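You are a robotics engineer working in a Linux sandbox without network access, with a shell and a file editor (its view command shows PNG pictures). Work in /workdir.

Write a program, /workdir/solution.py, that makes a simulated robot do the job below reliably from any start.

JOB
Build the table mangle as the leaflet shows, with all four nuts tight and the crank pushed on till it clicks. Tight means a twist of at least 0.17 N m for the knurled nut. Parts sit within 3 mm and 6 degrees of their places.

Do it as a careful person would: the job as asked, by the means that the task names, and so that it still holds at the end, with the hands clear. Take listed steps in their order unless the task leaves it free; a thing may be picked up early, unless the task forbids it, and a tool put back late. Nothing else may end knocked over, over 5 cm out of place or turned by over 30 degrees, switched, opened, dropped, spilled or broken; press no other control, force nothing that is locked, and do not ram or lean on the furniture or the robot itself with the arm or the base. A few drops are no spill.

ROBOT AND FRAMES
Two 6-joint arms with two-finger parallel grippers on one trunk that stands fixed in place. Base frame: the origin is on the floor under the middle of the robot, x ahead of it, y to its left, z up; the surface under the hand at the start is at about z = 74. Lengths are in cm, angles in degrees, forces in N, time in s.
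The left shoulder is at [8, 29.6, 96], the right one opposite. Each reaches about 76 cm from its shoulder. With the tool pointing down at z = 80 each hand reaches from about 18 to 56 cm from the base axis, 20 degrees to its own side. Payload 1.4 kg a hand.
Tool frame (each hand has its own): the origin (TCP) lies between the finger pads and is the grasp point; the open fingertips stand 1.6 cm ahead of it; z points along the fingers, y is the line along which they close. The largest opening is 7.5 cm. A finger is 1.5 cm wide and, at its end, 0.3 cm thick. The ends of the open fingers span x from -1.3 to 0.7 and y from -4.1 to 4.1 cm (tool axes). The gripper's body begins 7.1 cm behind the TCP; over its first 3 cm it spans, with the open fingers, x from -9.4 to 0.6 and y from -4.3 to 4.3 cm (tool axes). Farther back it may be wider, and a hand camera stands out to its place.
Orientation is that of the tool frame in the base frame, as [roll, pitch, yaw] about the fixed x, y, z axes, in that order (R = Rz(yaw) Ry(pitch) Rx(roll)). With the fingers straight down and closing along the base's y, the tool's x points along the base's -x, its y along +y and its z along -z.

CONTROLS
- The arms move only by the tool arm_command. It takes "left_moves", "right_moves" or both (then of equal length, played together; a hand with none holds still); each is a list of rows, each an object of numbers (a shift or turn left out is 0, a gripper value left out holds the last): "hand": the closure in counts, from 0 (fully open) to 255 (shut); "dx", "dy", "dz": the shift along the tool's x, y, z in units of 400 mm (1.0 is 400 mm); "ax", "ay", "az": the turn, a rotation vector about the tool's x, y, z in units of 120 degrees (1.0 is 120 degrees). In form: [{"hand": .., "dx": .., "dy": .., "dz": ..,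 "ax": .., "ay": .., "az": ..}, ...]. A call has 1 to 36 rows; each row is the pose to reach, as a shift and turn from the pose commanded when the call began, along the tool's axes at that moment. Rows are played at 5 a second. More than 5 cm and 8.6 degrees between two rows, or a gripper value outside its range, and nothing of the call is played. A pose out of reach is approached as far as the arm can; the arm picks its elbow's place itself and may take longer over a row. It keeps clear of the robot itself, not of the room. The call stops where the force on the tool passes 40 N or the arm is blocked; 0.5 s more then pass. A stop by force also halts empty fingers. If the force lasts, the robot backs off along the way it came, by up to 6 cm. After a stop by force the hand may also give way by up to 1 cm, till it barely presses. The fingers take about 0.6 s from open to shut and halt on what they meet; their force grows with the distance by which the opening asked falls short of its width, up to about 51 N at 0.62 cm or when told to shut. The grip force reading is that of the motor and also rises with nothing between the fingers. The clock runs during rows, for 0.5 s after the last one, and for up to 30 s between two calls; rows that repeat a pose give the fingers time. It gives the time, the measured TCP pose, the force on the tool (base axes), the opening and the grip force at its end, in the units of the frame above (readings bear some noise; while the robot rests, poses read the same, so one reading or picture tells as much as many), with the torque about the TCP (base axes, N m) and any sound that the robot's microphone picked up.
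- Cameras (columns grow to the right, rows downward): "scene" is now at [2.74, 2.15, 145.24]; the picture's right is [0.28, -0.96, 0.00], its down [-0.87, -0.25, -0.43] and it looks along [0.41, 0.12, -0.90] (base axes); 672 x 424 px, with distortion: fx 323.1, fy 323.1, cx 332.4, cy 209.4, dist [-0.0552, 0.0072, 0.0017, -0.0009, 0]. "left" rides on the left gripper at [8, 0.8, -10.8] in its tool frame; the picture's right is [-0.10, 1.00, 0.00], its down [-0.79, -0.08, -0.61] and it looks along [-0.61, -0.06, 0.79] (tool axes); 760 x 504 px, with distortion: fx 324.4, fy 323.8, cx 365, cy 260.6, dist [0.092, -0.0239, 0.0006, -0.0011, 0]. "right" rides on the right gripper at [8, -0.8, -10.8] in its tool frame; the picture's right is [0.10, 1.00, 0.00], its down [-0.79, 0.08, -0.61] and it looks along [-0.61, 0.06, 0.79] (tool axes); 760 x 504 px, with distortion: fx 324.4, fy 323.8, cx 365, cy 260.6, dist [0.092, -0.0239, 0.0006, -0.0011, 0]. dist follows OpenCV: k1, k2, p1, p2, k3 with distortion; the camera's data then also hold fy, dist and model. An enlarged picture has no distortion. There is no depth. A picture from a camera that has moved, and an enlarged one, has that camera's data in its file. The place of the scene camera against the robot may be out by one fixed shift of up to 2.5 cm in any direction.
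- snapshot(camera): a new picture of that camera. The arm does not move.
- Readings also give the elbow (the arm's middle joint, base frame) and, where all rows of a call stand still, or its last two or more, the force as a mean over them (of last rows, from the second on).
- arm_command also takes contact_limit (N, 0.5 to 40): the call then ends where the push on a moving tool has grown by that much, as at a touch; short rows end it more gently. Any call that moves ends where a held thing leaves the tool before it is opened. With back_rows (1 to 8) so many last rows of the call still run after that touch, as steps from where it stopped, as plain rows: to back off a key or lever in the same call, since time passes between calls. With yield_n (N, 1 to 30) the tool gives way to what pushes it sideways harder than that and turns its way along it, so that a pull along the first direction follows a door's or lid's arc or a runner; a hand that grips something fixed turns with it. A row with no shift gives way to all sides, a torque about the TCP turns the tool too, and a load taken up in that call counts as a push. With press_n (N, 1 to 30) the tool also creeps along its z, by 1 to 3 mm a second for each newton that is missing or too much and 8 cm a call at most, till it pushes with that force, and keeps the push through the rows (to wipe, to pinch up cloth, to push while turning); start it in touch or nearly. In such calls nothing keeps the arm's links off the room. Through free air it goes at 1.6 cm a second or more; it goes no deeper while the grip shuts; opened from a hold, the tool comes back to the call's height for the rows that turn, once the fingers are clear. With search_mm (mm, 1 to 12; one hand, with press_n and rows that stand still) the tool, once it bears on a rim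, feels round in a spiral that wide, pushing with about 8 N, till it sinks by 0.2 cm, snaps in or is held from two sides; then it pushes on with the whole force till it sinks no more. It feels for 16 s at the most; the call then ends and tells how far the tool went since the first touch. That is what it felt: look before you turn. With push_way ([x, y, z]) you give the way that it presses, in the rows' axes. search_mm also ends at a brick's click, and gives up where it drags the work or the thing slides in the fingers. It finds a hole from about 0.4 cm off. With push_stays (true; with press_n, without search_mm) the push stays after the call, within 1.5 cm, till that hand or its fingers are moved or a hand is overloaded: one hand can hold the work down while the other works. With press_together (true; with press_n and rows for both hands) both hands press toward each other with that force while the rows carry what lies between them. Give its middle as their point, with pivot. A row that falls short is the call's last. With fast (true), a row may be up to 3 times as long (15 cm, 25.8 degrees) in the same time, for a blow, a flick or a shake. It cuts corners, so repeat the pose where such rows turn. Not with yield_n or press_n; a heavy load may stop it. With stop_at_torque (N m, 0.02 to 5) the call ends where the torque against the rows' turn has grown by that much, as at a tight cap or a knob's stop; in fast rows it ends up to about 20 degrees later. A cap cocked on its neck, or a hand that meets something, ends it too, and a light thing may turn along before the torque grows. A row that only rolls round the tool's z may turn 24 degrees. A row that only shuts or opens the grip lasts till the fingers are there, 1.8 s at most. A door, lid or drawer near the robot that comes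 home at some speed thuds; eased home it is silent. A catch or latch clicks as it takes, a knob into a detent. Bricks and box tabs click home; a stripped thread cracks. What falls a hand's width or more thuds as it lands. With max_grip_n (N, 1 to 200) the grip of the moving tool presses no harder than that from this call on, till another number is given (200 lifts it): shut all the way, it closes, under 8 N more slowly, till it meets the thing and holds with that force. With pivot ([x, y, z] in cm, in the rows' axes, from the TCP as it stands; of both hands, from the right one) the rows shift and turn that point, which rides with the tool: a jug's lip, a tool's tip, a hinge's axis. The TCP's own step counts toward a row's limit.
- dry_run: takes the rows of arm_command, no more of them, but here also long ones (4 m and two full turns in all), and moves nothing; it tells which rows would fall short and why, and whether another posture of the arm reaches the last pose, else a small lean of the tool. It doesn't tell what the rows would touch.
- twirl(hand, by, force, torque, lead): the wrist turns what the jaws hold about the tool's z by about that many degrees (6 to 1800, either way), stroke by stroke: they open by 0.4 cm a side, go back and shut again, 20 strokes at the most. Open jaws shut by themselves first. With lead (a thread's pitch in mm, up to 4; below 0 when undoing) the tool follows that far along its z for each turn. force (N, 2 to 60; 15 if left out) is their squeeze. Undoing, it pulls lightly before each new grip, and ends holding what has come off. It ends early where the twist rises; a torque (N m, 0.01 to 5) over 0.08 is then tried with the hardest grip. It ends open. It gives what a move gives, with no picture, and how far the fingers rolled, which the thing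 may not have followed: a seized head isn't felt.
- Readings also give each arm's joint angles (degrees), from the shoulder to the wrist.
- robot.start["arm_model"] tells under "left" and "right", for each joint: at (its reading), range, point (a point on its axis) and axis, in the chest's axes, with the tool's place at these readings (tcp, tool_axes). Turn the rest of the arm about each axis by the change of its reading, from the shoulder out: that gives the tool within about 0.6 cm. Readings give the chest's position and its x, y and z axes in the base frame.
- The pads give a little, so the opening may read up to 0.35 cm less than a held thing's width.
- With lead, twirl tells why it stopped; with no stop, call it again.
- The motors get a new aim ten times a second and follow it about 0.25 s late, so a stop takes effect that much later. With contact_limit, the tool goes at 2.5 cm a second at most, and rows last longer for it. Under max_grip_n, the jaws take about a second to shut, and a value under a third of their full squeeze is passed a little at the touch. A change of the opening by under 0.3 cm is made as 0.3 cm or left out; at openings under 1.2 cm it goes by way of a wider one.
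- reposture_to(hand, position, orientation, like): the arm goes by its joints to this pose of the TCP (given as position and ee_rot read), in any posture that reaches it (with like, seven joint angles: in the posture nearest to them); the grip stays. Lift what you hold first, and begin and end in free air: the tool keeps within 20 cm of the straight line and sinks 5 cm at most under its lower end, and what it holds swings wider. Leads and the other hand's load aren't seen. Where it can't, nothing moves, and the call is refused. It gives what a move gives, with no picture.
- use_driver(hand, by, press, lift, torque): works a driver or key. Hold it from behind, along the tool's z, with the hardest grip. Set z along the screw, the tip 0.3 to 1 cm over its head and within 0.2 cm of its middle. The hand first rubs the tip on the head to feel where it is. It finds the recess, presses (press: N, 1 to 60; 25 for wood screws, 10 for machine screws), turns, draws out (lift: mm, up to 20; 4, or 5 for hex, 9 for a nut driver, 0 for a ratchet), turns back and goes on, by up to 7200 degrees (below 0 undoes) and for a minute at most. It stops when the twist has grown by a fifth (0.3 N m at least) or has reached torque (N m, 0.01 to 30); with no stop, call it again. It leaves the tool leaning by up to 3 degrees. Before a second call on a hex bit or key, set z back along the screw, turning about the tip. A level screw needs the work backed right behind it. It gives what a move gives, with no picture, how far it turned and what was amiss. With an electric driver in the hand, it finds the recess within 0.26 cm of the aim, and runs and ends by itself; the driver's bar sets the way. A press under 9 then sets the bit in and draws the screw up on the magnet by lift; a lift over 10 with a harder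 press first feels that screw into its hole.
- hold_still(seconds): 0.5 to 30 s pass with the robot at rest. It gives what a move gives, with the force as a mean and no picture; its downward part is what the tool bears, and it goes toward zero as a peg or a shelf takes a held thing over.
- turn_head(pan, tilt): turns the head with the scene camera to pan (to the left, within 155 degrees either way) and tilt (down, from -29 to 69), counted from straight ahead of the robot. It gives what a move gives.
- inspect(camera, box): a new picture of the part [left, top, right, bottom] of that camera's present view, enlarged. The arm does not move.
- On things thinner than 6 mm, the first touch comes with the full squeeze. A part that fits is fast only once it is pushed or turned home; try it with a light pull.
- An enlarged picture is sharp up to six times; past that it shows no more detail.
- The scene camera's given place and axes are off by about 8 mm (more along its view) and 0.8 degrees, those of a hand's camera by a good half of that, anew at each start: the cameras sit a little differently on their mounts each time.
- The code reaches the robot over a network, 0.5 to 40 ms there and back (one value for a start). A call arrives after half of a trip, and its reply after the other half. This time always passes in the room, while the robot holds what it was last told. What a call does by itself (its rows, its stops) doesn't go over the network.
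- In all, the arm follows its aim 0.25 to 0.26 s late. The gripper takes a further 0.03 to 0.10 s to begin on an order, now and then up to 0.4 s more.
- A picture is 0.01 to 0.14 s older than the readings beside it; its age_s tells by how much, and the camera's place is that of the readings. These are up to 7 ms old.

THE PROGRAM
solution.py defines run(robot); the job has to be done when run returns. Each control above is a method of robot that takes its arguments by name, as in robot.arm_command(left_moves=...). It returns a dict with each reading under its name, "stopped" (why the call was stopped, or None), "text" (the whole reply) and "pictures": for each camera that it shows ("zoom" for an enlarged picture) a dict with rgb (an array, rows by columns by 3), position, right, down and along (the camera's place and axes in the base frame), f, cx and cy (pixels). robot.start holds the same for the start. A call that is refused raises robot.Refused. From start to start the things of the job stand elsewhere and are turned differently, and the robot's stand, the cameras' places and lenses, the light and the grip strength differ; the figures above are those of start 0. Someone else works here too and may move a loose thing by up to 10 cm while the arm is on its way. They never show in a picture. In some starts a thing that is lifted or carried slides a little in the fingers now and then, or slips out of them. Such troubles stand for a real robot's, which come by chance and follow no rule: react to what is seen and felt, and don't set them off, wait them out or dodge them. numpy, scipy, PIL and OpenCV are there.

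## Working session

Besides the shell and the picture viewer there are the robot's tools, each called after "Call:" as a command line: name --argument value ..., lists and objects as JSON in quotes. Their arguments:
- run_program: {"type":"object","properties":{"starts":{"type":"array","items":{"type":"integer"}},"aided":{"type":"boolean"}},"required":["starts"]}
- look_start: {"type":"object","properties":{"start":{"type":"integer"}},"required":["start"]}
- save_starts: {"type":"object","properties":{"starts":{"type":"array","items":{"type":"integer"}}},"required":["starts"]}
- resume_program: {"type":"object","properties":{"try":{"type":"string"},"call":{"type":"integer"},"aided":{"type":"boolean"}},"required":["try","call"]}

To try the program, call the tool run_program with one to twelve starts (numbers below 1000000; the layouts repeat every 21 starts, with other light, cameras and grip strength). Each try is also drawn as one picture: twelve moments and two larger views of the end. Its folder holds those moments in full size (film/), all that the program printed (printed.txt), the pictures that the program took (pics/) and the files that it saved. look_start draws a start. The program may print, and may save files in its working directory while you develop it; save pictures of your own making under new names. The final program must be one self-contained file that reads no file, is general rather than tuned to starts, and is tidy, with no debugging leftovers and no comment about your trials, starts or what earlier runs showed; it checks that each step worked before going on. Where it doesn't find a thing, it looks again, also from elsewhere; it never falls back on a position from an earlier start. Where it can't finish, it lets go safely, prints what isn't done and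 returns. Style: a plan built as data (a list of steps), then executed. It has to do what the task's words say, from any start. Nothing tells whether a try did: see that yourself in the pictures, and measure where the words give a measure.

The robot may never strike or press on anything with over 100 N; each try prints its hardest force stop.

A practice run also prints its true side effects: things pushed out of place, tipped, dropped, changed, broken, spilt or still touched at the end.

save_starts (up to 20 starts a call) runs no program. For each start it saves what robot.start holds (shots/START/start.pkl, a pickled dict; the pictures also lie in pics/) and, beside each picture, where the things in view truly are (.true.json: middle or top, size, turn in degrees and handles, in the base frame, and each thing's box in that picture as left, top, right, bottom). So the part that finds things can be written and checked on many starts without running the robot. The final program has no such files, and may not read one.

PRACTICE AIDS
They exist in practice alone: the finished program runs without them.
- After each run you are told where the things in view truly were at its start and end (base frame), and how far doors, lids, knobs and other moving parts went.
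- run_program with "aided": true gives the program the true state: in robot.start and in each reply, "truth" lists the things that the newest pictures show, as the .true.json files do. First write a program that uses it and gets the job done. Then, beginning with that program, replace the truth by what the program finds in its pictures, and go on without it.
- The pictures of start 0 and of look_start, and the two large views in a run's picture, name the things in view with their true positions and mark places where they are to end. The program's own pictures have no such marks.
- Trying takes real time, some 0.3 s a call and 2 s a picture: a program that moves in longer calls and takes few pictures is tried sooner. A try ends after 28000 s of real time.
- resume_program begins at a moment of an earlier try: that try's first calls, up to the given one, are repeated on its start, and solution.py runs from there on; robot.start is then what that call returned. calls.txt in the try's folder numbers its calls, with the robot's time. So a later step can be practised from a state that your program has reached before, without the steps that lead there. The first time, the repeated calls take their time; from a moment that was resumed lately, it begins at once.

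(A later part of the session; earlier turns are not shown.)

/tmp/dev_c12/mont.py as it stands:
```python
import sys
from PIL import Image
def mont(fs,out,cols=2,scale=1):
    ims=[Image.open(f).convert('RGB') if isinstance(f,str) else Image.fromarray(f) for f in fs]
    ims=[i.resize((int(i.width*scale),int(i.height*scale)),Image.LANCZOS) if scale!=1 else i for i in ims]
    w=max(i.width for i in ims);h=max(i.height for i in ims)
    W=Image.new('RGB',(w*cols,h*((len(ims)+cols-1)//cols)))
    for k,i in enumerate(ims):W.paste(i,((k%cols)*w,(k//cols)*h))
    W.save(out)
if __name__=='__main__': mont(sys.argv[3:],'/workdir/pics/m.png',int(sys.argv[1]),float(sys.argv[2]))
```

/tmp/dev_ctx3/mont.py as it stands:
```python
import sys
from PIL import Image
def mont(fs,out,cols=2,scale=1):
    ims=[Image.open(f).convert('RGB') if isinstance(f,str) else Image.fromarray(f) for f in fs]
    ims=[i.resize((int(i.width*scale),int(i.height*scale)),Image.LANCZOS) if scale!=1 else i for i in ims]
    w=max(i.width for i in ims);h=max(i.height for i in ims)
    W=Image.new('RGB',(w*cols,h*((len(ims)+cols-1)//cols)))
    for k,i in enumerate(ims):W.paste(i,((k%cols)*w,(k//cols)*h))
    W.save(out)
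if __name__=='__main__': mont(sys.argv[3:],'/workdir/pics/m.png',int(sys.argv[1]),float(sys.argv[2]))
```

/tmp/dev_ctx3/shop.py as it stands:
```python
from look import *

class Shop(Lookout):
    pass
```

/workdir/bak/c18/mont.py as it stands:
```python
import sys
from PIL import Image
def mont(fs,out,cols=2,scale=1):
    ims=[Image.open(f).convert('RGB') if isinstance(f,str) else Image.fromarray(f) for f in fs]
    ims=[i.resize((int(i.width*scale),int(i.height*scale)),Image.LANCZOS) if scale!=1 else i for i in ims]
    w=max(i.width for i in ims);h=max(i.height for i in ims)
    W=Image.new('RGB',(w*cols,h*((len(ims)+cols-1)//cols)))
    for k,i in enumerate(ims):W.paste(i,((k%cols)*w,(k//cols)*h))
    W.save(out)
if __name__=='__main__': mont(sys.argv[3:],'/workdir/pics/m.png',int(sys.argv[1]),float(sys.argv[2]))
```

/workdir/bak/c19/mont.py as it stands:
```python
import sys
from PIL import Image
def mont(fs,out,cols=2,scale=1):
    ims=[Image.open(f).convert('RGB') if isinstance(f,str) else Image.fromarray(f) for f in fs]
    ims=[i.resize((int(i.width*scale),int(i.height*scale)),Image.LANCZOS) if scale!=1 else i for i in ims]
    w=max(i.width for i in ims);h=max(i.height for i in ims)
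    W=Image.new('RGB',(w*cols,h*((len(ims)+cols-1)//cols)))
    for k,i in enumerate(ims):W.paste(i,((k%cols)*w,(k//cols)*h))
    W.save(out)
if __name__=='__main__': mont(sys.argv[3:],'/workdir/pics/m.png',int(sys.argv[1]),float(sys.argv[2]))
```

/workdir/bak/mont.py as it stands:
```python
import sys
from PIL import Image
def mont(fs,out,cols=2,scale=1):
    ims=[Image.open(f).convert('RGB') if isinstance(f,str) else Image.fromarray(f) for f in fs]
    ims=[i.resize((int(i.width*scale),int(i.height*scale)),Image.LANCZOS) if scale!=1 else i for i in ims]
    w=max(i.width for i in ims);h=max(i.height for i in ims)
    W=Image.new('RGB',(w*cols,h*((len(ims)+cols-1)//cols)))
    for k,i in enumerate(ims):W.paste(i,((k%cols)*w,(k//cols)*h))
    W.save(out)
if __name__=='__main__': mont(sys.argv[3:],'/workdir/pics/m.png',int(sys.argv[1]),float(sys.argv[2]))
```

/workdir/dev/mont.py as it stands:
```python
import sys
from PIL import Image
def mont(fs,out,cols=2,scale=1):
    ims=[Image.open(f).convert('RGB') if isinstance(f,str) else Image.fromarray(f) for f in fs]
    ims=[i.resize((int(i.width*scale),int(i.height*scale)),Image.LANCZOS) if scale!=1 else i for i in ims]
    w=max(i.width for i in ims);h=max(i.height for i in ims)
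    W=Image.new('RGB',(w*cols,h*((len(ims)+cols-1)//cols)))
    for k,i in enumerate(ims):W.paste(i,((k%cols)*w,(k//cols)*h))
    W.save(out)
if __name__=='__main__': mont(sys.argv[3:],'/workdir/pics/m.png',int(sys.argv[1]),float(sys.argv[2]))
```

```bash
cd /workdir; cat dev/shop.py | cut -c1-170
```

```text
from look import *

# ---------------------------------------------------------------- taking and putting

UP = np.array([0., 0, 1])
BETWEEN_PADS = line_of(np.array([0, 0, -0.3]), np.array([0, 0, 1.3]), 0.2)
REGRIP_COST, TIPPED_COST, SHUNNED_COST, BLIND_COST = 6., 1.5, 4., 4.


def lean_of(T):
    """How far tools lean forward about their closing line."""
    return np.degrees(np.arctan2(-T[..., 2, 0], -T[..., 2, 2]))


def off_table(T):
    """Tools turned back into the leans that keep the hand off the table."""
    excess = lean_of(T) - np.clip(lean_of(T), -30, 50)
    out = np.array(T)
    out[..., :3, :3] = T[..., :3, :3] @ spin(1, np.radians(excess))
    return out, np.abs(excess)


def over(T, height):
    """Poses of the tool above some grips, in the plane of the pads."""
    out = np.array(T)
    out[..., :3, 3] += unit(UP - T[..., 2, 1, None] * T[..., :3, 1]) * height
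    return out


def least_score(kind):
    """How well a close picture has to bear out a thing of some kind."""
    return 0.2 if kind is SPRING else 0.28


def between_pads(in_hand, grip):
    """The nearest pose in the hand that the pads allow: that of the grip but for a slide and a swing."""
    return twist(untwist(in_hand @ grip) * (1, 0, 1, 0, 1, 0)) @ inv(grip)


class Station:
    """A pose of a part, and what each turn and grip costs each arm there; infinite where it cannot be used.

    A loose part is lifted from there, any other goes through some motions."""

    def __init__(self, kind, T, arms, relief, motions=None, spare=None, cost=0.):
        loose = motions is None
        self.kind, self.T, self.arms, self.relief, self.way = kind, T, arms, relief, UP if loose else unit(motions[1, :3, 3])
        self.openings = np.minimum(FULL_OPENING, kind.widths + (spare or kind.spare))
        tools = T @ kind.turns[:, None] @ kind.grips
        tools, self.tipped = off_table(tools) if loose else (tools, np.zeros(tools.shape[:2]))
        roll, lean = np.abs(tools[..., 2, 1]), np.abs(lean_of(tools))
        self.usable = (self.tipped < (20 if kind.small else 3)) & (roll < 0.55) & (lean < 51)
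        tools = tools[self.usable]
        self.paths = np.array([over(tools, height) for height in (0, 1.5, 3.5, 6)]) if loose else motions[:, None] @ tools
        self.paths[..., 2, 3] += self.tipped[self.usable] / 50
        base = (cost + kind.costs / 2 + (lean / 25) ** 2 + 8 * roll + TIPPED_COST * (self.tipped > 3))[self.usable]
        self.costs, self.checked = np.full((len(arms),) + roll.shape, np.inf), [False] * len(arms)
        for costs, arm in zip(self.costs, arms):
            room = arm.joints(self.paths[[0, *range(3, len(self.paths))]])[1].min(0, initial=99)
            cramped = (0.25 if loose else 0.7) * np.maximum(0, 12 - room)
            costs[self.usable] = np.where(room > 2.5, base + cramped + SHUNNED_COST * arm.shuns(self.paths[0]), np.inf)

    def check(self, k):
        """Rules out the grips with which an arm would touch something, or its camera would look the wrong way."""
        arm, costs = self.arms[k], self.costs[k][self.usable]
        openings = np.broadcast_to(self.openings, self.usable.shape)[self.usable]
        for opening in np.unique(openings):
            index = np.nonzero(np.isfinite(costs) & (openings == opening))[0]
            q = arm.joints(self.paths[:, index])[0]
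            for margin, cost in ((0., np.inf), (0.15, 0.8), (0.4, 0.3)):
                costs[index[~arm.free(q, self.relief, opening, margin, shy=False).all(0)]] += cost
        cameras = self.paths[-1] @ arm.mount
        eyes = cameras[:, :3, 3]
        costs += BLIND_COST * ROBOT_BODY.blocks(apply(self.T, self.kind.shape.centre) + 0 * eyes, eyes, 0.5)
        if self.kind.small:
            sights = np.linspace(self.paths[-2, :, :3, 3] - UP, (self.paths[-2] @ arm.mount)[:, :3, 3], 16, axis=1)
            costs += BLIND_COST / 2 * ~self.relief.clear(sights[:, 2:], 0.5, 0)
        costs[cameras[:, :3, 2] @ self.way > 0.1] = np.inf
        self.costs[k][self.usable], self.checked[k] = costs, True

    def taking(self):
        return np.where(self.tipped > 3, np.inf, self.costs)


def cheapest(stations, extra=0.):
    """The station, and the numbers of the arm, the turn and the grip, that cost least."""
    while True:
        station = min(stations, key=lambda s: (s.costs + extra).min())
        k, turn, g = np.unravel_index(np.argmin(station.costs + extra), station.costs.shape)
        if not np.isfinite((station.costs + extra)[k, turn, g]):
            raise NoGrip(f'no pose of the hand suits the {station.kind.name}')
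        if station.checked[k]:
            return station, k, turn, g
        station.check(k)


def cheapest_legs(start, stops, goals):
    """Carries (arm's number, grip, from, to) from the start to one of the goals, by way of at most four stops."""
    while True:
        layers, totals = [[start]], []
        lying, back = np.zeros(1), []
        for _ in range(5 if stops else 1):
            held = lying[:, None, None] + np.array([s.taking().min(1) for s in layers[-1]])
            done = held.min(0) + np.array([s.costs.min(1) for s in goals])
            totals.append((done.min(), len(layers), np.unravel_index(np.argmin(done), done.shape)))
            back.append(held.argmin(0))
            if stops:
                put = (held.min(0) + np.array([s.costs.min(1) for s in stops])).reshape(len(stops), -1)
                lying = put.min(1) + REGRIP_COST
                back.append(np.array(np.unravel_index(put.argmin(1), held.shape[1:])).T)
                layers.append(stops)
        total, count, (index, k, g) = min(totals, key=lambda t: t[0])
        if not np.isfinite(total):
            return None, total
        legs, end = [], goals[index]
        for n in reversed(range(count)):
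            index = back[2 * n][k, g]
            legs.insert(0, (k, g, layers[n][index], end))
            if n:
                end, (k, g) = stops[index], back[2 * n - 1][index]
        unchecked = [(s, k) for k, _, *ends in legs for s in ends if not s.checked[k]]
        if not unchecked:
            return legs, total
        unchecked[0][0].check(unchecked[0][1])


class Shop(Lookout):
    """Takes things up and puts them down."""

    def pictured(self, arm, thing, spare):
        return arm.look(apply(thing.T, thing.shape.corners), spare)

    def refine(self, thing, views, spread):
        """Brings the pose of a thing that lies still up to date."""
        steps = line_of(-spread, spread, min(0.7, spread / 2))
        hold = stiffness((spread, spread, 0.2), (1.2, 1.2, 8 * spread + 1), pose(thing.T[:3, :3].T, thing.shape.centre))
        starts = [shift(a, b) @ thing.T for a in steps for b in steps] if spread > 0.3 else [thing.T]
        score, T, _ = best_fit(views, thing.shape, starts, hold, np.clip(spread / 3, 0.1, 0.35), self.cover(thing), 4, 0.04, thing.T)
        trace('refine', thing.kind.name, score, T[:3, 3] - thing.T[:3, 3], gap(T, thing.T)[1], view=views[0], items=[(thing.shape, T)])  #DEV
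        thing.T = slid_toward(views[0], thing.shape, T, thing.centre, 1 + 5 * spread) if thing.kind is SPRING else T
        return score

    def lose(self, thing, arm=None):
        """Strikes a thing off the map, and looks for it from where an arm stands."""
        self.things.remove(thing)
        self.seen &= np.linalg.norm((self.grid - thing.centre)[..., :2], axis=-1) > 14 + thing.shape.radius
        self.last_place, self.dropped = thing.centre, thing.kind.small and self.in_frame(thing)
        if arm and thing.kind.small:
            arm.open(FULL_OPENING)
            self.take_in(self.scan(arm.look(), self.ground(thing.centre), arm.tint, detail=13),
                         lambda point: self.scan(arm.look(point[None], 3.5), point, arm.tint), 35)

    def miss(self, thing, arm):
        """Gives up a thing that a close picture does not show where the map has it."""
        self.ghosts.append(thing)
        self.lose(thing, arm)
        raise Trouble(f'the {thing.kind.name} is no longer where it was')

    def rival(self, scan, thing):
        """The small part that a scan shows best near a thing, or None."""
        found = self.identify(scan, thing.kind.paint, thing.centre, 1., 4)
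        for point in scan.blobs(thing.kind.paint):
            if 0.8 < np.linalg.norm((point - thing.centre)[:2]) < 3.5 and not (found and found.score > 0.5):
                found = max(found, self.identify(scan, thing.kind.paint, point, 1., 4), key=lambda t: t.score if t else 0)
        return found

    def confirm(self, arm, thing):
        """Looks closely at a loose thing. Raises Trouble if it does not lie as the map had it."""
        kind, before = thing.kind, thing.T
        view = self.pictured(arm, thing, 2.5)
        scan = self.scan(view, thing.centre, arm.tint, thing, detail=28 if kind.small else 18)
        edges = self.refine(thing, [view], 0.8 if kind.small else 1.)
        if edges < 0.4 and not kind.small:
            near, thing.T = (edges, thing.T), before
            edges, thing.T = max(near, (self.refine(thing, [view], 3.5) - 0.05, thing.T), key=lambda fit: fit[0])
        thing.score, shown = edges, 1.
        if kind in LONG:
            thing.T = thing.T @ shift(slid_lengthwise([arm.look()], thing.shape, thing.T, self.cover(thing)))
        if not self.in_frame(thing):
            thing.score, shown = scan.agreement(kind, thing.T, 0.04 if kind.small else 0.07)
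            thing.score = max(thing.score, edges - 0.12) if kind in (SPRING, CRANK) else thing.score
            found = self.rival(scan, thing) if kind.small and shown > 0.5 else None
            if found and found.kind is NUT and collar_misread(view, found.T):
                found.score -= 0.15
            trace('confirm', kind.name, thing.score, shown, *([found.kind.name, found.score, likeness(kind, found.T, thing.T)] if found else []))  #DEV
            if found and found.score > max(0.25, thing.score + 0.03):
                if kind is WOOD and found.T[:3, 2] @ before[:3, 2] < -0.5:
                    found.T = WOOD.turned_over(found.T)
                T = found.kind.nearest(found.T, before)
                if found.kind is not kind or gap(T, before)[1] > 14:
                    self.things[self.things.index(thing)] = found
                    raise Trouble(f'the {kind.name} lies otherwise than it seemed')
                thing.score, thing.T = found.score, T
                self.refine(thing, [view], 0.2)
        if shown < 0.2:
            thing.T = before
        elif thing.score < least_score(kind):
            thing.T = before
            self.miss(thing, arm)
        elif likeness(kind, thing.T, before) > (2 if kind.small else 2.5):
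            raise Trouble(f'the {kind.name} has been moved')
        elif shown > 0.8 and (kind is WOOD and seat_misread(view, thing.T) or kind is NUT and collar_misread(view, thing.T)):
            thing.T = kind.turned_over(thing.T)
            raise Trouble(f'the {kind.name} lies the other way round')

    def check_grip(self, arm):
        """Raises Trouble if the held thing has left the fingers."""
        if arm['width'] < arm.width - 0.6:
            thing, arm.held = arm.held, None
            thing.T = arm.T @ arm.in_hand
            self.lose(thing, arm)
            raise Trouble(f'the {thing.kind.name} has slipped out of the fingers')

    def take(self, arm, thing, grip, width):
        """Grips a thing after looking at it again, and lifts it."""
        kind = thing.kind
        arm.shunned.append(thing.T @ grip)
        self.go(arm, over(thing.T @ grip, 6), width + kind.spare)
        self.confirm(arm, thing)
        arm.reach(over(thing.T @ grip, 2.2))
        before, view = thing.T, self.pictured(arm, thing, 0.8)
        if len(in_sight(view, thing.shape, thing.T)[0]) > 40 and self.refine(thing, [view], 0.15) < least_score(kind):
            thing.T = before
            if self.refine(thing, [view], 0.7) < least_score(kind) + 0.1:
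                thing.T = before
                arm.withdraw(over(arm.aim, 4))
                self.miss(thing, arm)
            arm.reach(over(thing.T @ grip, 2.2))
        if not arm.feel(thing.T @ grip) or gap(arm.T, thing.T @ grip)[0] > 0.6:
            arm.commanded = arm.measured
            arm.withdraw(over(arm.aim, 6))
            raise Trouble(f'the fingers met something on their way round the {kind.name}')
        arm.close()
        trace('gripped', kind.name, arm['width'], arm['finger_force'], untwist(inv(thing.T @ grip) @ arm.T) * UNITS)  #DEV
        if abs(arm['width'] + 0.1 - width) > 0.4:
            arm.open(width + kind.spare)
            arm.withdraw(over(arm.aim, 6))
            raise Trouble(f'the fingers did not close on the {kind.name}')
        arm.shunned.pop()
        arm.held, arm.grip, arm.width, arm.in_hand = thing, grip, arm['width'], between_pads(inv(arm.T) @ thing.T, grip)
        arm.destination = arm.T
        arm.withdraw(over(arm.aim, 4))
        self.check_grip(arm)

    def hold_of(self, arm, slide, swing):
        """What is known of a held thing's pose: the pads fix it but for a slide and a swing between them."""
        return stiffness((slide, 0.04, slide), (0.6, swing, 0.6), inv(arm.in_hand))

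    def see_held(self, arm, views, slide):
        """Measures how a thing lies in the fingers. Returns whether it was made out."""
        thing, T = arm.held, views[0].tool
        steps = np.arange(-1, 2) if slide > 0.2 else [0]
        swings = np.arange(-2, 3) * 6 * slide if slide > (0.6 if thing.kind is SPRING else 0.2) else [0]
        swings = np.arange(-48, 49, 12) if thing.kind is NUT and slide > 1 else swings
        in_hand = between_pads(arm.in_hand, arm.grip) if slide > 0.2 else arm.in_hand
        starts = [T @ shift(a * slide, 0, b * slide) @ turn_y(c) @ in_hand for a in steps for b in steps for c in swings]
        hold = self.hold_of(arm, slide, 0.3 if thing.kind is SPRING else 20 * slide)
        score, U, _ = best_fit(views, thing.shape, starts, hold, max(0.06, slide / 3), self.cover(thing), 5, 0.035, T @ in_hand)
        trace('held', thing.kind.name, score, untwist(inv(T) @ U @ arm.grip) * UNITS, view=views[-1], items=[(thing.shape, U), (self.frame.shape, self.frame.T)])  #DEV
        if score < (0.45 if slide < 0.2 else 0.38 if slide < 1 else 0.25) + 0.12 * (thing.kind is NUT):
            return False
        if thing.kind.small and thing.shape.distance(apply(inv(U) @ T, BETWEEN_PADS)).min() > 0.3:
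            return False
        if thing.kind is SPRING:
            U = slid_toward(views[0], thing.shape, U, apply(T @ arm.in_hand, thing.shape.centre), 2.5)
        thing.T, arm.in_hand = U, inv(T) @ U
        return True

    def put(self, arm, T):
        """Sets the held thing down at a pose on the table."""
        thing = arm.held
        for height in (4, 0):
            goals = [off_table(U)[0] for U in (T @ inv(arm.in_hand), *between(T @ inv(arm.in_hand), T @ arm.grip, 9., 5.))]
            goals = [raised(U, height + TABLE + 0.03 - apply(U @ arm.in_hand, thing.shape.corners)[:, 2].min()) for U in goals]
            goal = next((U for U in goals if arm.joints(U)[1] > 1), goals[-1])
            if height:
                self.go(arm, goal)
                self.check_grip(arm)
                thing.T = arm.T @ arm.in_hand
                views = [self.pictured(arm, thing, 2.)]
                any(self.see_held(arm, views, slide) for slide in (0.4, 1.2))
        arm.feel(goal)
        thing.T, arm.held = T, None
        arm.open(arm.width + thing.kind.spare)
        arm.withdraw(over(arm.aim, 6))

    def put_down(self, arm):
        """Sets the held thing down on the nearest bare spot that suits the grip."""
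        thing, relief = arm.held, self.relief()
        thing.T = arm.T @ arm.in_hand
        others = np.full((2, 1, len(thing.kind.grips)), np.inf)
        others[self.arms.index(arm), :, np.argmin(np.abs(thing.kind.grips - arm.grip).sum((1, 2)))] = 0
        stop, _, turn, _ = cheapest([Station(thing.kind, T, self.arms, relief, cost=c) for c, T in self.free_poses(thing)], others)
        self.put(arm, stop.T @ thing.kind.turns[turn])

    def free_poses(self, thing, keep_off=(), count=420):
        """Poses in which a thing could be set down on bare table within reach, each with a cost."""
        kind, relief = thing.kind, Relief([(t.shape, t.T) for t in self.things if t is not thing] + list(keep_off))
        spots = self.grid[inset(self.outline, self.grid) > 3][::2]
        left, right = (np.interp(np.linalg.norm((spots - foot(side))[:, :2], axis=-1), (19, 25, 45, 56), (0, 1, 1, 0))
                       for side in SIDES)
        spots, ease = spots[left + right > 0], (left + right + 6 * left * right)[left + right > 0]
        lying = [turn_z(yaw) @ rest for rest in kind.stands for yaw in kind.yaws(rest, 30)]
        poses = []
        for R in lying:
            points = spots[:, None] + apply(R, kind.skin[::1 + len(kind.skin) // 90]) * (1, 1, 0)
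            room = sum((relief.under(points, margin) < TABLE + 0.05).all(1) for margin in (1.4, 3., 5.))
            weight = ease * room ** 2 * (inset(self.outline, points).min(1) > 1.5)
            for k in np.argsort(self.rng.exponential(size=len(spots)) / (weight + 1e-9))[:min(60, count // len(lying))]:
                if weight[k]:
                    poses.append((0.4 * (3 - room[k]) + np.linalg.norm(spots[k] - thing.centre) / 80, shift(*spots[k]) @ R))
        return poses

    def legs_for(self, things, goals):
        """The thing that is best got to one of some stations, and its carries."""
        starts = [Station(t.kind, t.T, self.arms, self.relief(t)) for t in things]
        ways = [cheapest_legs(start, [], goals) for start in starts]
        for k, (thing, start) in enumerate(zip(things, starts)):
            if min(cost for _, cost in ways) > REGRIP_COST + 1 and np.isfinite(start.taking()).any():
                stops = [Station(thing.kind, T, self.arms, start.relief, cost=c) for c, T in self.free_poses(thing)]
                ways[k] = cheapest_legs(start, stops, goals)
        k = int(np.argmin([cost for _, cost in ways]))
        if ways[k][0] is None:
            raise NoGrip(f'no grip is to be had on the {things[0].kind.name}')
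        return things[k], starts[k], *ways[k]

    def bring(self, things, goals):
        """Gets one of some things into a hand with a grip that suits one of some stations, regripping if need be.

        Returns the arm, the station and the pose that the thing is to have there."""
        kind = things[0].kind
        for _ in range(7):
            thing, start, legs, cost = self.legs_for(things, goals)
            k, g, _, end = legs[0]
            arm, grip, width = self.arms[k], kind.grips[g], kind.widths[g]
            thing.T = thing.T @ kind.turns[np.argmin(start.taking()[k, :, g])]
            T = end.T @ kind.turns[np.argmin(end.costs[k, :, g])]
            trace('legs', kind.name, len(legs), cost, arm.side, 'leans', lean_of(thing.T @ grip), lean_of(T @ grip), thing.centre, T[:3, 3])  #DEV
            self.take(arm, thing, grip, width)
            arm.destination = T @ grip
            if len(legs) == 1:
                return arm, end, T
            self.put(arm, T)
            things = [thing]
        raise Trouble(f'the {kind.name} does not come to lie as it should')
```

```bash
cd /workdir; W=170 ./L 054_start65 219 352 ' (sided|room|rest|side|rock|stroke|lower|ERR|align|small|drag|frame) ' | head -50; grep -n 'heard' runs/054_start65/log.txt | cut -c1-260; ls runs/054_start65; cat runs/054_start65/printed.txt | head -30 | cut -c1-250
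```

```text
c224 dragged [5.78 -.74 3.68]
c224 ways 7.27 2
c224 way [(4, 165, 6), (7, 135, 8)] []
c244 dragged [.83 .11 .33]
c244 ways 6.91 2
c244 way [(3, -149, 2), (7, 135, 6)] []
c264 dragged [.66 -.67 -.19]
c264 ways 6.70 1
c264 way [(7, 135, 6)] []
c276 REPLY arm_command {} t: 566.8 | left hand out of reach, approached as far as the arm can: row 10 (row 10: the arm would meet the robot's body; short by .4 cm and 1.0
c282 dragged [3.34 -1.58 11.16]
c282 ways 6.65 1
c282 way [(5, 135, 6)] []
c294 REPLY arm_command {} t: 602.5 | left hand out of reach, approached as far as the arm can: row 12 (row 12: the arm would meet the robot's body; short by .3 cm and .0 
c301 dragged [1.20 -1.64 -.37]
c301 ways 6.38 1
c301 way [(3, 135, 2)] []
c318 dragged [1.63 -1.48 .18]
c318 ways 6.72 1
c318 way [(3, 119, 2)] []
c335 dragged [.94 -1.36 -.73]
c335 ways 6.44 0
c335 way [] []
c335 crank end [40.82 39.33 -20.78] [30 6.47 .17] 1.00
c335 roller end .61 30.61
c335 crank end [40.82 39.33 159.22] [.46 .52 10] .83
c335 roller end 30 43.98
c336 STATE 0 t=679 real=918 cpu=189 MB=389
c336 STEP 1 fit drip pan
c336 nudge drip pan 2.46 left [-5.66 -5.66 0] [-6.23 -6.56 2.07] [.36 .08 -.93] True
c340 refine drip pan .54 [.02 -.64 .01] .34 #57
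c341 ends 183 .60
c341 confirm drip pan .76 1.00
c350 nudged [-6.40 -6.34 -.43] [1.50 2.40 3.60]
c351 TROUBLE no grip is to be had on the drip pan
154:c294 REPLY arm_command {} t: 602.5 | left hand out of reach, approached as far as the arm can: row 12 (row 12: the arm would meet the robot's body; short by 0.3 cm and 0.0 degrees) | heard: thud | stops so far: 5
calls.txt
dbg
film
film.png
log.txt
pics
printed.txt
rec.pkl
solution.py
state_0.pkl
state_1.pkl
state_10.pkl
state_11.pkl
state_12.pkl
state_13.pkl
state_14.pkl
state_15.pkl
state_16.pkl
state_17.pkl
state_18.pkl
state_19.pkl
state_2.pkl
state_20.pkl
state_21.pkl
state_3.pkl
state_4.pkl
state_5.pkl
state_6.pkl
state_7.pkl
state_8.pkl
state_9.pkl
state_map.pkl
```

```bash
cd /workdir; grep -n 'def \|^class ' dev/look.py; sed -n '/def in_frame/,/^    def /p;/def take_in/,/^    def /p;/def take_stock/,/^    def /p;/def sweep/,/^    def /p;/def survey/,/^    def /p;/def go(/,/^    def /p;/def find_large/,/^    def /p' dev/look.py
```

```text
11:def rectangle_round(*points):
15:class Lookout(Stock):
18:    def __init__(self, robot):
26:    def relief(self, *without, trunk=True):
32:    def carry(self, T):
37:    def park(self, arm, swing=115):
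43:    def go(self, arm, T, opening=None, relief=None):
50:    def scene_view(self, points=None, spare=2., shade=3.):
63:    def scan(self, view, point, tint, *without, detail=22.):
71:    def map_table(self):
107:    def take_in(self, scan, enlarge, farthest):
117:    def survey(self):
135:    def refind_frame(self):
145:    def take_stock(self, kinds):
151:    def viewpoints(self, arm, points, near, far, margin=3., n=4000):
176:    def visit(self, points, near, far, arms=None):
190:    def look_at(self, thing):
194:    def sweep(self, kinds, near=None, looks=10):
217:    def sight(self, arm, thing, spread):
236:    def calibrate(self, arm, count):
    def go(self, arm, T, opening=None, relief=None):
        """Takes an arm to a pose, with the other one out of its way."""
        other = arm.other
        if np.linalg.norm(other.balls()[:, None] - np.linspace(foot(arm.side), T[:3, 3], 6), axis=2).min() < 28:
            self.park(other, 45)
        arm.travel(T, relief or self.relief(), opening)

    def scene_view(self, points=None, spare=2., shade=3.):
    def take_in(self, scan, enlarge, farthest):
        """Adds the missing things that a scan shows, and notes the bare table in it."""
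        for kind in self.missing(LARGE):
            self.find_large(scan, kind, 0.3)
        self.find_small(scan, enlarge)
        low, high = scan.view.project(self.grid), scan.view.project(self.grid + (0, 0, 2))
        self.seen |= (scan.view.inside(low, 8) & scan.view.inside(high, 8) & ~lookup(scan.hidden, low) &
                      (np.linalg.norm(self.grid - scan.eye, axis=-1) < farthest))
        trace('missing', *[k.name for k in self.missing()], view=scan.view, items=[(t.shape, t.T) for t in self.things])  #DEV

    def survey(self):
    def survey(self):
        """Checks the map against the scene camera and looks for what is missing."""
        for arm in self.arms:
            self.park(arm)
        view = self.scene_view()
        scan = Scan(view, TABLE_MIDDLE, self.scene_tint)
        self.screen(scan)
        scan.keep_to(self.outline)
        self.take_in(scan, lambda point: self.scan(self.scene_view(point[None]), point, self.scene_tint), 150)
        for kind in self.missing(LARGE) if self.last_place is not None else []:
            thing = self.find_fallen(Scan(view, TABLE_MIDDLE, self.scene_tint), kind, self.last_place)
            if thing:
                self.things.append(thing)
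                ray = unit(thing.centre - scan.eye)
                starts = [shift(*ray * length) @ thing.T @ turn_y(a) for length in np.arange(-2, 4.1, 0.5) for a in (-6, -3, 0, 3, 6)]
                thing.T = best_fit([view, self.look_at(thing).look()], thing.shape, starts, stiffness(1., 5.), 0.4, self.cover(thing), 6, 0.1)[1]
                trace('fallen at', thing.centre)  #DEV

    def refind_frame(self):
    def take_stock(self, kinds):
        """Looks for the missing things of some kinds."""
        for search in (self.survey, lambda: self.sweep(kinds, self.last_place)):
            if self.missing(kinds):
                search()

    def viewpoints(self, arm, points, near, far, margin=3., n=4000):
    def sweep(self, kinds, near=None, looks=10):
        """Looks with the hands' cameras at the unseen parts of the table till some kinds are all found."""
        reach = np.min([np.linalg.norm((self.grid - foot(side))[..., :2], axis=-1) for side in SIDES], 0)
        open_ = (inset(self.outline, self.grid) > -3) & (reach < 70) & (self.relief().under(self.grid, 0.6) < TABLE + 1.3 + 3 * self.dropped)
        for _ in range(looks):
            wanted = self.missing(kinds)
            unseen = open_ & ~self.seen
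            if not wanted or not unseen.any():
                break
            likely = [near] if near is not None else [t.centre for t in self.things if t.kind.small == wanted[0].small]
            distance = np.linalg.norm(self.grid[:, :, None, :2] - np.array(likely + [foot('left')])[:, :2], axis=-1)
            weight = unseen * (0.02 + np.exp(-distance[..., :max(1, len(likely))].min(-1) / (8 if wanted[0].small else 25)))
            weight = cv2.GaussianBlur(weight, (0, 0), 3 if wanted[0].small else 6) * unseen
            middle = self.grid.reshape(-1, 3)[np.argmax(weight)]
            patch = unseen & (np.linalg.norm(self.grid - middle, axis=-1) < 10)
            points = self.grid[patch][::max(1, patch.sum() // 25)] + (0, 0, 1)
            open_ &= np.linalg.norm(self.grid - middle, axis=-1) > 5
            arm = self.visit(points, 22, 30)
            if arm:
                view = arm.look(points, 5 if wanted[0].small else 14)
                self.take_in(self.scan(view, middle, arm.tint, detail=13),
                             lambda point: self.scan(arm.look(point[None], 3.5), point, arm.tint), 50)

    def sight(self, arm, thing, spread):
```

```bash
cd /workdir; W=190 ./L 054_start79 1470 1580 ' (sided|room|rest|side|rock|stroke|lower|ERR|small|drag) ' | head -70; echo; W=190 ./L 054_start79 646 690 ' (sided|room|rest|side|rock|stroke|lower|ERR|small|drag) ' | head -30
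```

```text
c1470 small
c1470 missing nut #396
c1473 small
c1473 missing nut #397
c1477 small
c1477 missing nut #398
c1480 small
c1480 missing nut #399
c1484 small
c1484 missing nut #400
c1492 small
c1492 missing nut #401
c1492 TROUBLE no nut is to be seen
c1497 frame .62 [-.03 .27 .16 .26 -.53 .78] merits [308.57 282.98 309.34 307.85 303.40] #402
c1497 fitted nut .22 [-.04 -1.17 -.52 .10 -.45 0] #404
c1497 verify .22 (-.51 1.17 .46)
c1502 frame .57 [-.03 -.02 -.09 -.13 .02 .17] merits [305.17 298.13 309.93 303.20 305.86] #405
c1502 fitted nut .20 [-.02 -1.14 -.56 .21 -.05 0] #407
c1502 verify .20 (-.55 1.14 .21)
c1507 frame .62 [.23 .01 -.07 -.02 -.03 -.21] merits [292.22 292.82 225.02 281.34 288.98] #408
c1507 fitted nut .25 [.62 -.98 -.52 .47 .67 0] #410
c1507 verify .25 (-.51 1.17 .82)
c1509 small
c1509 missing nut #411
c1509 TROUBLE the nut does not sit in its place
c1525 small
c1525 missing nut #412
c1528 small
c1528 missing nut #413
c1531 small
c1531 missing nut #414
c1534 small
c1534 missing nut #415
c1537 small
c1537 missing nut #416
c1540 small
c1540 missing nut #417
c1545 small
c1545 missing nut #418
c1548 small
c1548 missing nut #419
c1551 small
c1551 missing nut #420
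c1554 small
c1554 missing nut #421
c1557 small
c1557 missing nut #422
c1557 TROUBLE no nut is to be seen
c1562 frame .68 [-.14 0 .30 .27 -.03 .14] merits [310.73 251.32 311.41 310.41 311.69] #423
c1562 fitted nut .30 [-.16 -1.09 -.61 -.54 -.85 0] #425
c1562 verify .30 (-.59 1.10 1.01)
c1567 frame .65 [-.02 .07 -.12 -.17 .01 .04] merits [326.43 314.58 326.34 326.37 327.45] #426
c1567 fitted nut .33 [-1.03 -.38 -.55 -.38 -.58 0] #428
c1567 verify .33 (-.54 1.11 .69)
c1572 frame .65 [.06 -.07 .12 .16 .03 -.21] merits [341.19 342.20 339.98 340.50 342.39] #429
c1572 fitted nut .32 [-.20 -1.09 -.61 0 -.42 0] #431
c1572 verify .32 (-.61 1.11 .42)
c1574 small
c1574 missing nut #432
c1574 TROUBLE the nut does not sit in its place

c646 STATE 9 t=1098 real=1486 cpu=317 MB=546
c646 STEP 10 fit spring
c646 nudge spring 3.26 right [4.00 0 0] [1.06 .20 1.90] [-.03 .07 -1.00] True
c650 refine spring 0 [0 0 0] 0 #208
c650 confirm spring 0 0
c653 REPLY arm_command {'contact_limit': 16.0} t: 1115.0 | right hand out of reach, approached as far as the arm can: row 1 (row 1: the arm would meet the robot's body; short by .4 cm and .0
c657 nudged [4.84 -.20 -.30] [-1.20 0 .70]
c662 missing #209
c662 TROUBLE no grip is to be had on the spring
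c662 legs spring 3 33.80 right leans -.01 0 [51.28 -34.52 74.88] [45.00 -30.70 74.88]
c666 refine spring .01 [-.05 -.02 0] .01 #210
c666 confirm spring 0 1.00 spring .01 1.30
c671 missing spring #211
c671 TROUBLE the spring is no longer where it was
c687 missing spring #212
```

```bash
cd /workdir; W=170 ./L 054_start101 190 375 ' (sided|room|rest|side|rock|stroke|lower|ERR|small|drag) ' | head -120
```

```text
c193 frame .64 [-.01 .06 -.21 .70 -.08 -.15] merits [26.01 24.07 11.54 25.84 25.94] #33
c193 dragged [.02 .21 .04]
c193 ways -.62 0
c193 way [] []
c193 crank end [35.15 48.77 106.86] [30 2.97 .27] 1.00
c193 roller end 0 30
c193 crank end [35.15 48.77 -73.14] [3.38 .47 1.26] 1.00
c193 roller end 0 5.11
c194 STATE 0 t=418 real=634 cpu=150 MB=432
c194 STEP 1 fit drip pan
c194 nudge drip pan 3.33 left [9.90 -9.90 0] [-4.14 -1.65 .97] [.22 .83 -.51] False
c199 refine drip pan .02 [.15 .02 0] .09 #34
c199 refine drip pan .02 [2.41 -.35 0] 5.37 #35
c200 ends 185 .12
c200 ends at -28.63 -2.75
c200 confirm drip pan .06 1.00
c200 TROUBLE the drip pan is no longer where it was
c213 small
c213 missing #36
c213 legs drip pan 1 1.52 left leans 9.99 10 [-19.71 70.75 75.00] [35.15 48.77 75.40]
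c217 refine drip pan .14 [1.21 .40 -.03] .87 #37
c217 refine drip pan .28 [1.40 .45 0] .28 #38
c218 ends 66 .73
c218 confirm drip pan .02 .98
c218 TROUBLE the drip pan is no longer where it was
c230 small
c230 missing #39
c230 legs drip pan 1 5.08 left leans 29.99 30 [-19.32 70.20 75.00] [35.15 48.77 75.40]
c233 refine drip pan .23 [1.35 .36 -.04] 2.10 #40
c233 refine drip pan .25 [1.52 .24 .01] 1.90 #41
c234 ends 66 .80
c234 confirm drip pan .04 .76
c234 TROUBLE the drip pan is no longer where it was
c246 small
c246 missing drip pan #42
c246 fallen drip pan .19 .99 [-22.46 65.42 76.09] #43
c249 small
c249 missing #44
c249 legs drip pan 1 2.26 left leans 15.00 15.00 [-13.79 76.57 75.01] [35.15 48.77 75.40]
c252 refine drip pan .18 [-.03 .10 .02] .57 #45
c252 refine drip pan .39 [5.05 -1.35 .01] .66 #46
c253 ends 66 .58
c253 confirm drip pan .68 .56
c253 TROUBLE the drip pan has been moved
c253 legs drip pan 1 7.33 left leans 35.07 35.00 [-8.74 75.22 75.02] [35.15 48.77 75.40]
c256 refine drip pan .25 [-.10 .13 .01] .80 #47
c256 refine drip pan .30 [-.15 .19 -.01] .51 #48
c257 ends 66 .63
c257 confirm drip pan .29 .50
c260 refine drip pan .22 [-.02 -.06 .09] .19 #49
c260 refine drip pan .22 [-.09 -.06 .09] .03 #50
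c261 TROUBLE the drip pan is no longer where it was
c273 small
c273 missing drip pan #51
c273 fallen drip pan .71 .04 [-6.59 78.87 78.86] #52
c276 small
c276 missing #53
c276 legs drip pan 1 .60 left leans 0 0 [1.23 72.42 75.00] [35.15 48.77 75.40]
c280 refine drip pan .35 [-.06 -.01 0] .22 #54
c280 refine drip pan .37 [-2.17 .57 -.01] .14 #55
c281 ends 25 .19
c281 ends at 15.67 10.25
c281 confirm drip pan .67 .59
c281 TROUBLE the drip pan has been moved
c281 legs drip pan 1 11.32 left leans 35.01 35.00 [-8.72 75.11 75.00] [35.15 48.77 75.40]
c284 refine drip pan .30 [-.16 .19 0] 1.15 #56
c284 refine drip pan .30 [-.21 .21 -.01] 1.11 #57
c285 ends 66 .67
c285 confirm drip pan .25 .50
c285 TROUBLE the drip pan is no longer where it was
c297 small
c297 missing drip pan #58
c297 fallen drip pan .81 .05 [-6.95 77.01 79.17] #59
c300 small
c300 missing #60
c300 legs drip pan 1 1.47 left leans 0 0 [-.64 72.83 75.00] [35.15 48.77 75.40]
c304 refine drip pan .30 [.03 .08 .02] .11 #61
c304 refine drip pan .31 [-2.64 .80 .02] .15 #62
c305 ends 27 .34
c305 confirm drip pan .58 .59
c308 refine drip pan .30 [.01 .03 -.01] .29 #63
c310 gripped drip pan 5.46 51.00 [-.04 -.02 .02 -.27 .06 0]
c316 held drip pan .30 [.04 0 .07 -.01 -6.77 .10] #64
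c316 held drip pan .31 [.06 0 0 0 -7.99 .03] #65
c317 frame .18 [.07 .29 -.06 .21 -.01 -.10] merits [19.70 16.92 18.55 19.43 18.25 19.86 18.37 18.32 18.23 16.51] #66
c317 TROUBLE the frame is not where it was
c318 REPLY arm_command {} t: 618.0 | stops so far: 1 | stopped in row 11 (left hand): the arm was blocked; the commanded pose is now the measured one
c318 TROUBLE the left arm was stopped: stopped in row 11 (left hand): the arm was blocked; the commanded pose is now the measured one
c322 held drip pan .02 [.06 0 -.01 0 -8.29 .01] #67
c322 held drip pan .05 [.03 0 -.85 .01 2.89 -.01] #68
c325 legs drip pan 1 2.02 left leans 10 10 [49.00 58.00 75.00] [35.15 48.77 75.40]
c328 refine drip pan .08 [.63 .26 .01] 7.27 #69
c328 refine drip pan .07 [-1.20 -3.62 .02] .45 #70
c329 ends 66 .01
c329 ends at -8.05 2.50
c329 confirm drip pan .30 .93
c331 TROUBLE the left arm does not get where it is sent
c332 legs drip pan 1 4.01 left leans 20.05 20 [49.63 58.26 75.01] [35.15 48.77 75.40]
c336 refine drip pan .36 [-.26 0 .01] 16.79 #71
c336 refine drip pan .11 [-3.57 -.96 .01] 7.42 #72
c337 ends 66 .01
c337 ends at -5.07 2.75
c337 confirm drip pan .54 .90
c337 TROUBLE the drip pan has been moved
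c337 legs drip pan 1 5.38 left leans 30.03 30 [49.37 58.26 75.02] [35.15 48.77 75.40]
c340 refine drip pan .17 [-.10 .02 .13] .38 #73
c340 refine drip pan .34 [-.17 -.15 -.06] .45 #74
c341 ends 66 0
c341 ends at -3.10 2.75
c341 confirm drip pan .53 .73
c344 refine drip pan .19 [-.02 0 .07] .22 #75
c344 refine drip pan .20 [-.03 .01 .07] .23 #76
c345 TROUBLE the drip pan is no longer where it was
c358 small
c358 missing #77
c358 legs drip pan 1 7.63 left leans 40.04 40 [48.32 60.66 75.03] [35.15 48.77 75.40]
c362 refine drip pan .13 [.37 .05 0] 1.78 #78
c362 refine drip pan .17 [.53 -.22 .04] .62 #79
c363 ends 66 .34
c363 confirm drip pan .48 .46
```

```bash
cd /workdir/dev; rm -f ../pics/m.png; D=../runs/054_start101/dbg; python3 mont.py 3 0.62 $D/047.jpg $D/049.jpg $D/055.jpg $D/064.jpg $D/066.jpg $D/073.jpg; cp ../pics/m.png ../pics/m1.png; rm ../pics/m.png;  cd ..; grep -n -E 'missing|legs (spring|knurled)|heard' runs/054_start79/log.txt | awk '{n=substr($1,index($1,":")+2)+0; if (n<1470) print}' | cut -c1-150 | head -90
```

```text
33:c111 missing #18
129:c212 missing #51
396:c473 legs spring 1 3.64 left leans 30.00 29.95 [26.83 -22.62 76.24] [42.39 7.15 90.42]
401:c485 REPLY arm_command {} t: 812.9 | heard: thud, thud
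404:c489 missing spring #174
407:c506 missing spring #175
409:c515 missing spring #176
411:c519 missing spring #177
413:c525 missing #178
414:c525 legs spring 1 3.27 left leans 23.00 22.95 [24.32 3.41 75.30] [42.39 7.15 90.42]
418:c530 legs spring 1 3.97 left leans 23.00 22.95 [36.05 -3.55 75.30] [42.39 7.15 90.42]
422:c537 missing spring #181
425:c551 missing spring #182
427:c557 missing spring #183
429:c566 missing spring #184
431:c571 missing spring #185
433:c574 missing spring #186
435:c578 missing #187
436:c578 legs spring 3 38.95 left leans 15.00 15.00 [24.63 3.77 74.88] [25.00 43.30 74.88]
442:c596 legs spring 2 20.84 left leans -30.00 60.00 [25.00 42.00 74.88] [28.00 46.00 74.00]
448:c612 legs spring 1 3.27 left leans 23.00 22.95 [28.00 46.00 75.30] [42.39 7.15 90.42]
487:c662 missing #209
489:c662 legs spring 3 33.80 right leans -0.01 -0.00 [51.28 -34.52 74.88] [45.00 -30.70 74.88]
493:c671 missing spring #211
496:c687 missing spring #212
498:c692 missing spring #213
500:c697 missing spring #214
502:c701 missing spring #215
504:c709 missing spring #216
506:c714 missing spring #217
508:c717 missing spring #218
510:c720 missing spring #219
512:c726 missing #220
628:c816 legs knurled nut 1 2.23 left leans 22.01 21.78 [24.97 -13.35 75.74] [45.42 7.17 94.70]
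632:c822 missing knurled nut #255
635:c840 missing #256
636:c840 legs knurled nut 1 4.36 left leans 30.00 29.78 [47.02 -11.98 74.80] [45.42 7.17 94.70]
641:c849 missing knurled nut #258
644:c863 missing knurled nut #259
646:c867 missing knurled nut #260
648:c871 missing knurled nut #261
650:c874 missing knurled nut #262
653:c878 missing knurled nut #263
655:c882 missing knurled nut #264
658:c890 missing knurled nut #265
660:c894 missing knurled nut #266
663:c901 missing knurled nut #267
665:c904 missing knurled nut #268
667:c907 missing knurled nut #269
668:c907 legs knurled nut 1 4.40 right leans 29.99 29.95 [45.60 -17.63 74.80] [45.42 7.17 94.70]
748:c1047 missing knurled nut #299
751:c1051 missing knurled nut #300
753:c1054 missing knurled nut #301
755:c1057 missing knurled nut #302
757:c1062 missing knurled nut #303
759:c1065 missing knurled nut #304
761:c1068 missing knurled nut #305
763:c1072 missing knurled nut #306
765:c1077 missing knurled nut #307
767:c1081 missing knurled nut #308
768:c1081 legs knurled nut 1 2.31 right leans 21.99 21.84 [29.47 -32.75 74.80] [39.56 7.32 94.75]
848:c1214 missing knurled nut #338
850:c1217 missing knurled nut #339
852:c1220 missing knurled nut #340
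854:c1223 missing knurled nut #341
856:c1228 missing knurled nut #342
858:c1231 missing knurled nut #343
860:c1234 missing knurled nut #344
862:c1240 missing knurled nut #345
864:c1244 missing knurled nut #346
866:c1248 missing knurled nut #347
868:c1251 missing knurled nut #348
874:c1264 missing knurled nut #350
877:c1281 missing knurled nut #351
879:c1285 missing knurled nut #352
881:c1289 missing knurled nut #353
883:c1292 missing knurled nut #354
885:c1295 missing knurled nut #355
887:c1298 missing knurled nut #356
889:c1301 missing knurled nut #357
891:c1305 missing knurled nut #358
894:c1311 missing knurled nut #359
896:c1314 missing knurled nut #360
898:c1317 missing knurled nut #361
899:c1317 legs knurled nut 2 14.80 left leans 0.03 0.00 [21.27 2.93 75.17] [23.60 9.31 75.17]
905:c1334 legs knurled nut 1 8.01 left leans 45.00 -45.04 [24.00 10.00 75.17] [46.69 31.83 94.75]
979:c1455 missing knurled nut #392
981:c1459 missing knurled nut #393
983:c1463 missing knurled nut #394
985:c1466 missing knurled nut #395
```

View /workdir/pics/m1.png

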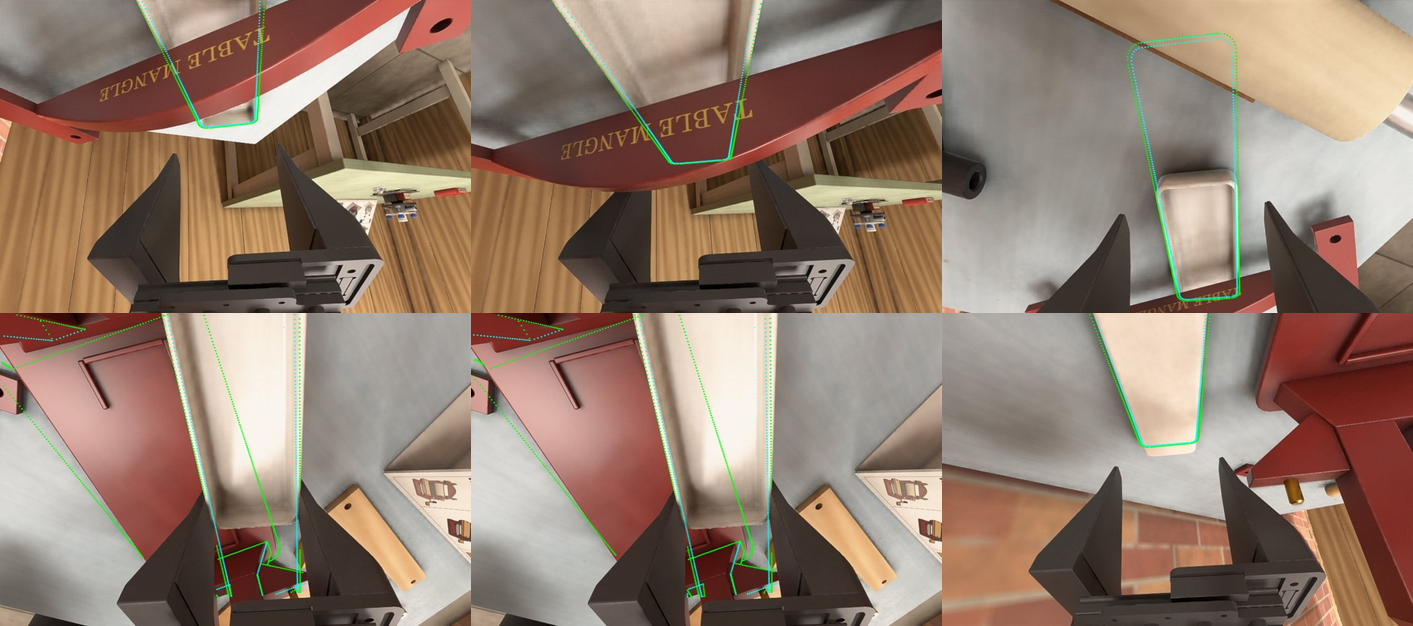

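```bash
cd /workdir; W=190 ./L 054_start79 473 540 ' (sided|room|rest|side|rock|stroke|lower|ERR|small|drag|missing) '; W=190 ./L 054_start79 816 850 ' (sided|room|rest|side|rock|stroke|lower|ERR|small|drag) '; W=190 ./L 054_start79 1251 1265 ' (sided|room|rest|side|rock|stroke|lower|ERR|small|drag) '; W=190 ./L 054_start101 100 190 ' (sided|room|rest|side|rock|stroke|lower|ERR|small|drag|frame) '; cd dev; rm -f ../pics/m.png; D=../runs/054_start79/dbg; python3 mont.py 3 0.62 $D/180.jpg $D/254.jpg $D/257.jpg $D/258.jpg $D/179.jpg $D/210.jpg
```

```text
c473 STATE 8 t=786 real=1063 cpu=199 MB=427
c473 STEP 9 fit spring
c473 legs spring 1 3.64 left leans 30 29.95 [26.83 -22.62 76.24] [42.39 7.15 90.42]
c478 refine spring .59 [-.05 -.06 0] .02 #172
c478 confirm spring .47 1.00 spring .40 .01
c481 refine spring .56 [-.02 0 .01] .02 #173
c483 gripped spring 2.04 52.70 [-.04 .15 -.07 -.09 .14 -.09]
c485 REPLY arm_command {} t: 812.9 | heard: thud, thud
c489 TROUBLE the spring has slipped out of the fingers
c525 legs spring 1 3.27 left leans 23.00 22.95 [24.32 3.41 75.30] [42.39 7.15 90.42]
c530 refine spring .42 [.46 .58 -.03] .01 #179
c530 confirm spring .36 1.00 spring .43 2.46
c530 TROUBLE the spring lies otherwise than it seemed
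c530 legs spring 1 3.97 left leans 23.00 22.95 [36.05 -3.55 75.30] [42.39 7.15 90.42]
c534 refine spring .03 [-.08 .11 0] .01 #180
c534 confirm spring 0 1.00 spring .03 3.59
c537 TROUBLE the spring is no longer where it was
c816 STATE 11 t=1404 real=1944 cpu=452 MB=754
c816 STEP 12 fit nut
c816 legs nut 1 2.23 left leans 22.01 21.78 [24.97 -13.35 75.74] [45.42 7.17 94.70]
c820 refine nut 0 [.42 .09 -.01] .01 #254
c820 confirm nut 0 1.00
c822 small
c822 missing nut #255
c822 TROUBLE the nut is no longer where it was
c840 missing #256
c840 legs nut 1 4.36 left leans 30 29.78 [47.02 -11.98 74.80] [45.42 7.17 94.70]
c847 refine nut .10 [1.08 -.93 .11] .07 #257
c847 confirm nut 0 1.00
c849 small
c849 missing nut #258
c849 TROUBLE the nut is no longer where it was
c1251 small
c1251 missing nut #348
c1251 nudge nut .34 right [2.00 3.46 0] [-1.23 -1.92 .67] [.01 -.03 -1.00] False
c1256 refine nut 0 [0 0 0] 0 #349
c1256 confirm nut 0 0
c1260 nudged [2.27 3.89 .25] [-.80 -2.30 .60]
c1264 missing nut #350
c1264 TROUBLE no grip is to be had on the nut
c109 missing drive roller top roller #18
c113 small
c113 missing drive roller top roller #19
c116 small
c116 missing drive roller #20
c119 small
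c119 missing #21
c120 STATE map t=270 real=466 cpu=117 MB=432
c120 STEP 0 set_up frame
c120 ways 2.72 1
c120 way [(4, -135, 8)] ['top rail']
c120 legs top rail 1 1.35 left leans 9.85 10 [24.78 41.40 75.95] [-9.00 77.00 74.00]
c124 refine top rail .68 [.39 -.06 .11] .46 #22
c125 ends 111 .79
c125 confirm top rail .77 .99
c128 refine top rail .63 [.06 0 .05] 1.10 #23
c130 gripped top rail 1.58 51.50 [-.04 .01 .01 .13 -.08 -.40]
c135 held top rail .73 [.09 .02 -.07 .22 .43 .15] #24
c136 REPLY arm_command {'contact_limit': 16.0} t: 301.2 | stopped in row 7 (left hand): the force on the tool changed by as much as was asked; the commanded pose now lies on the row's line, 
c138 ways 1.22 1
c138 way [(4, -135, 8)] []
c159 dragged [-.15 .76 .06]
c159 ways .85 1
c159 way [(6, -105, 2)] []
c176 dragged [.12 1.20 .91]
c176 ways 1.09 1
c176 way [(4, -149, 2)] []
```

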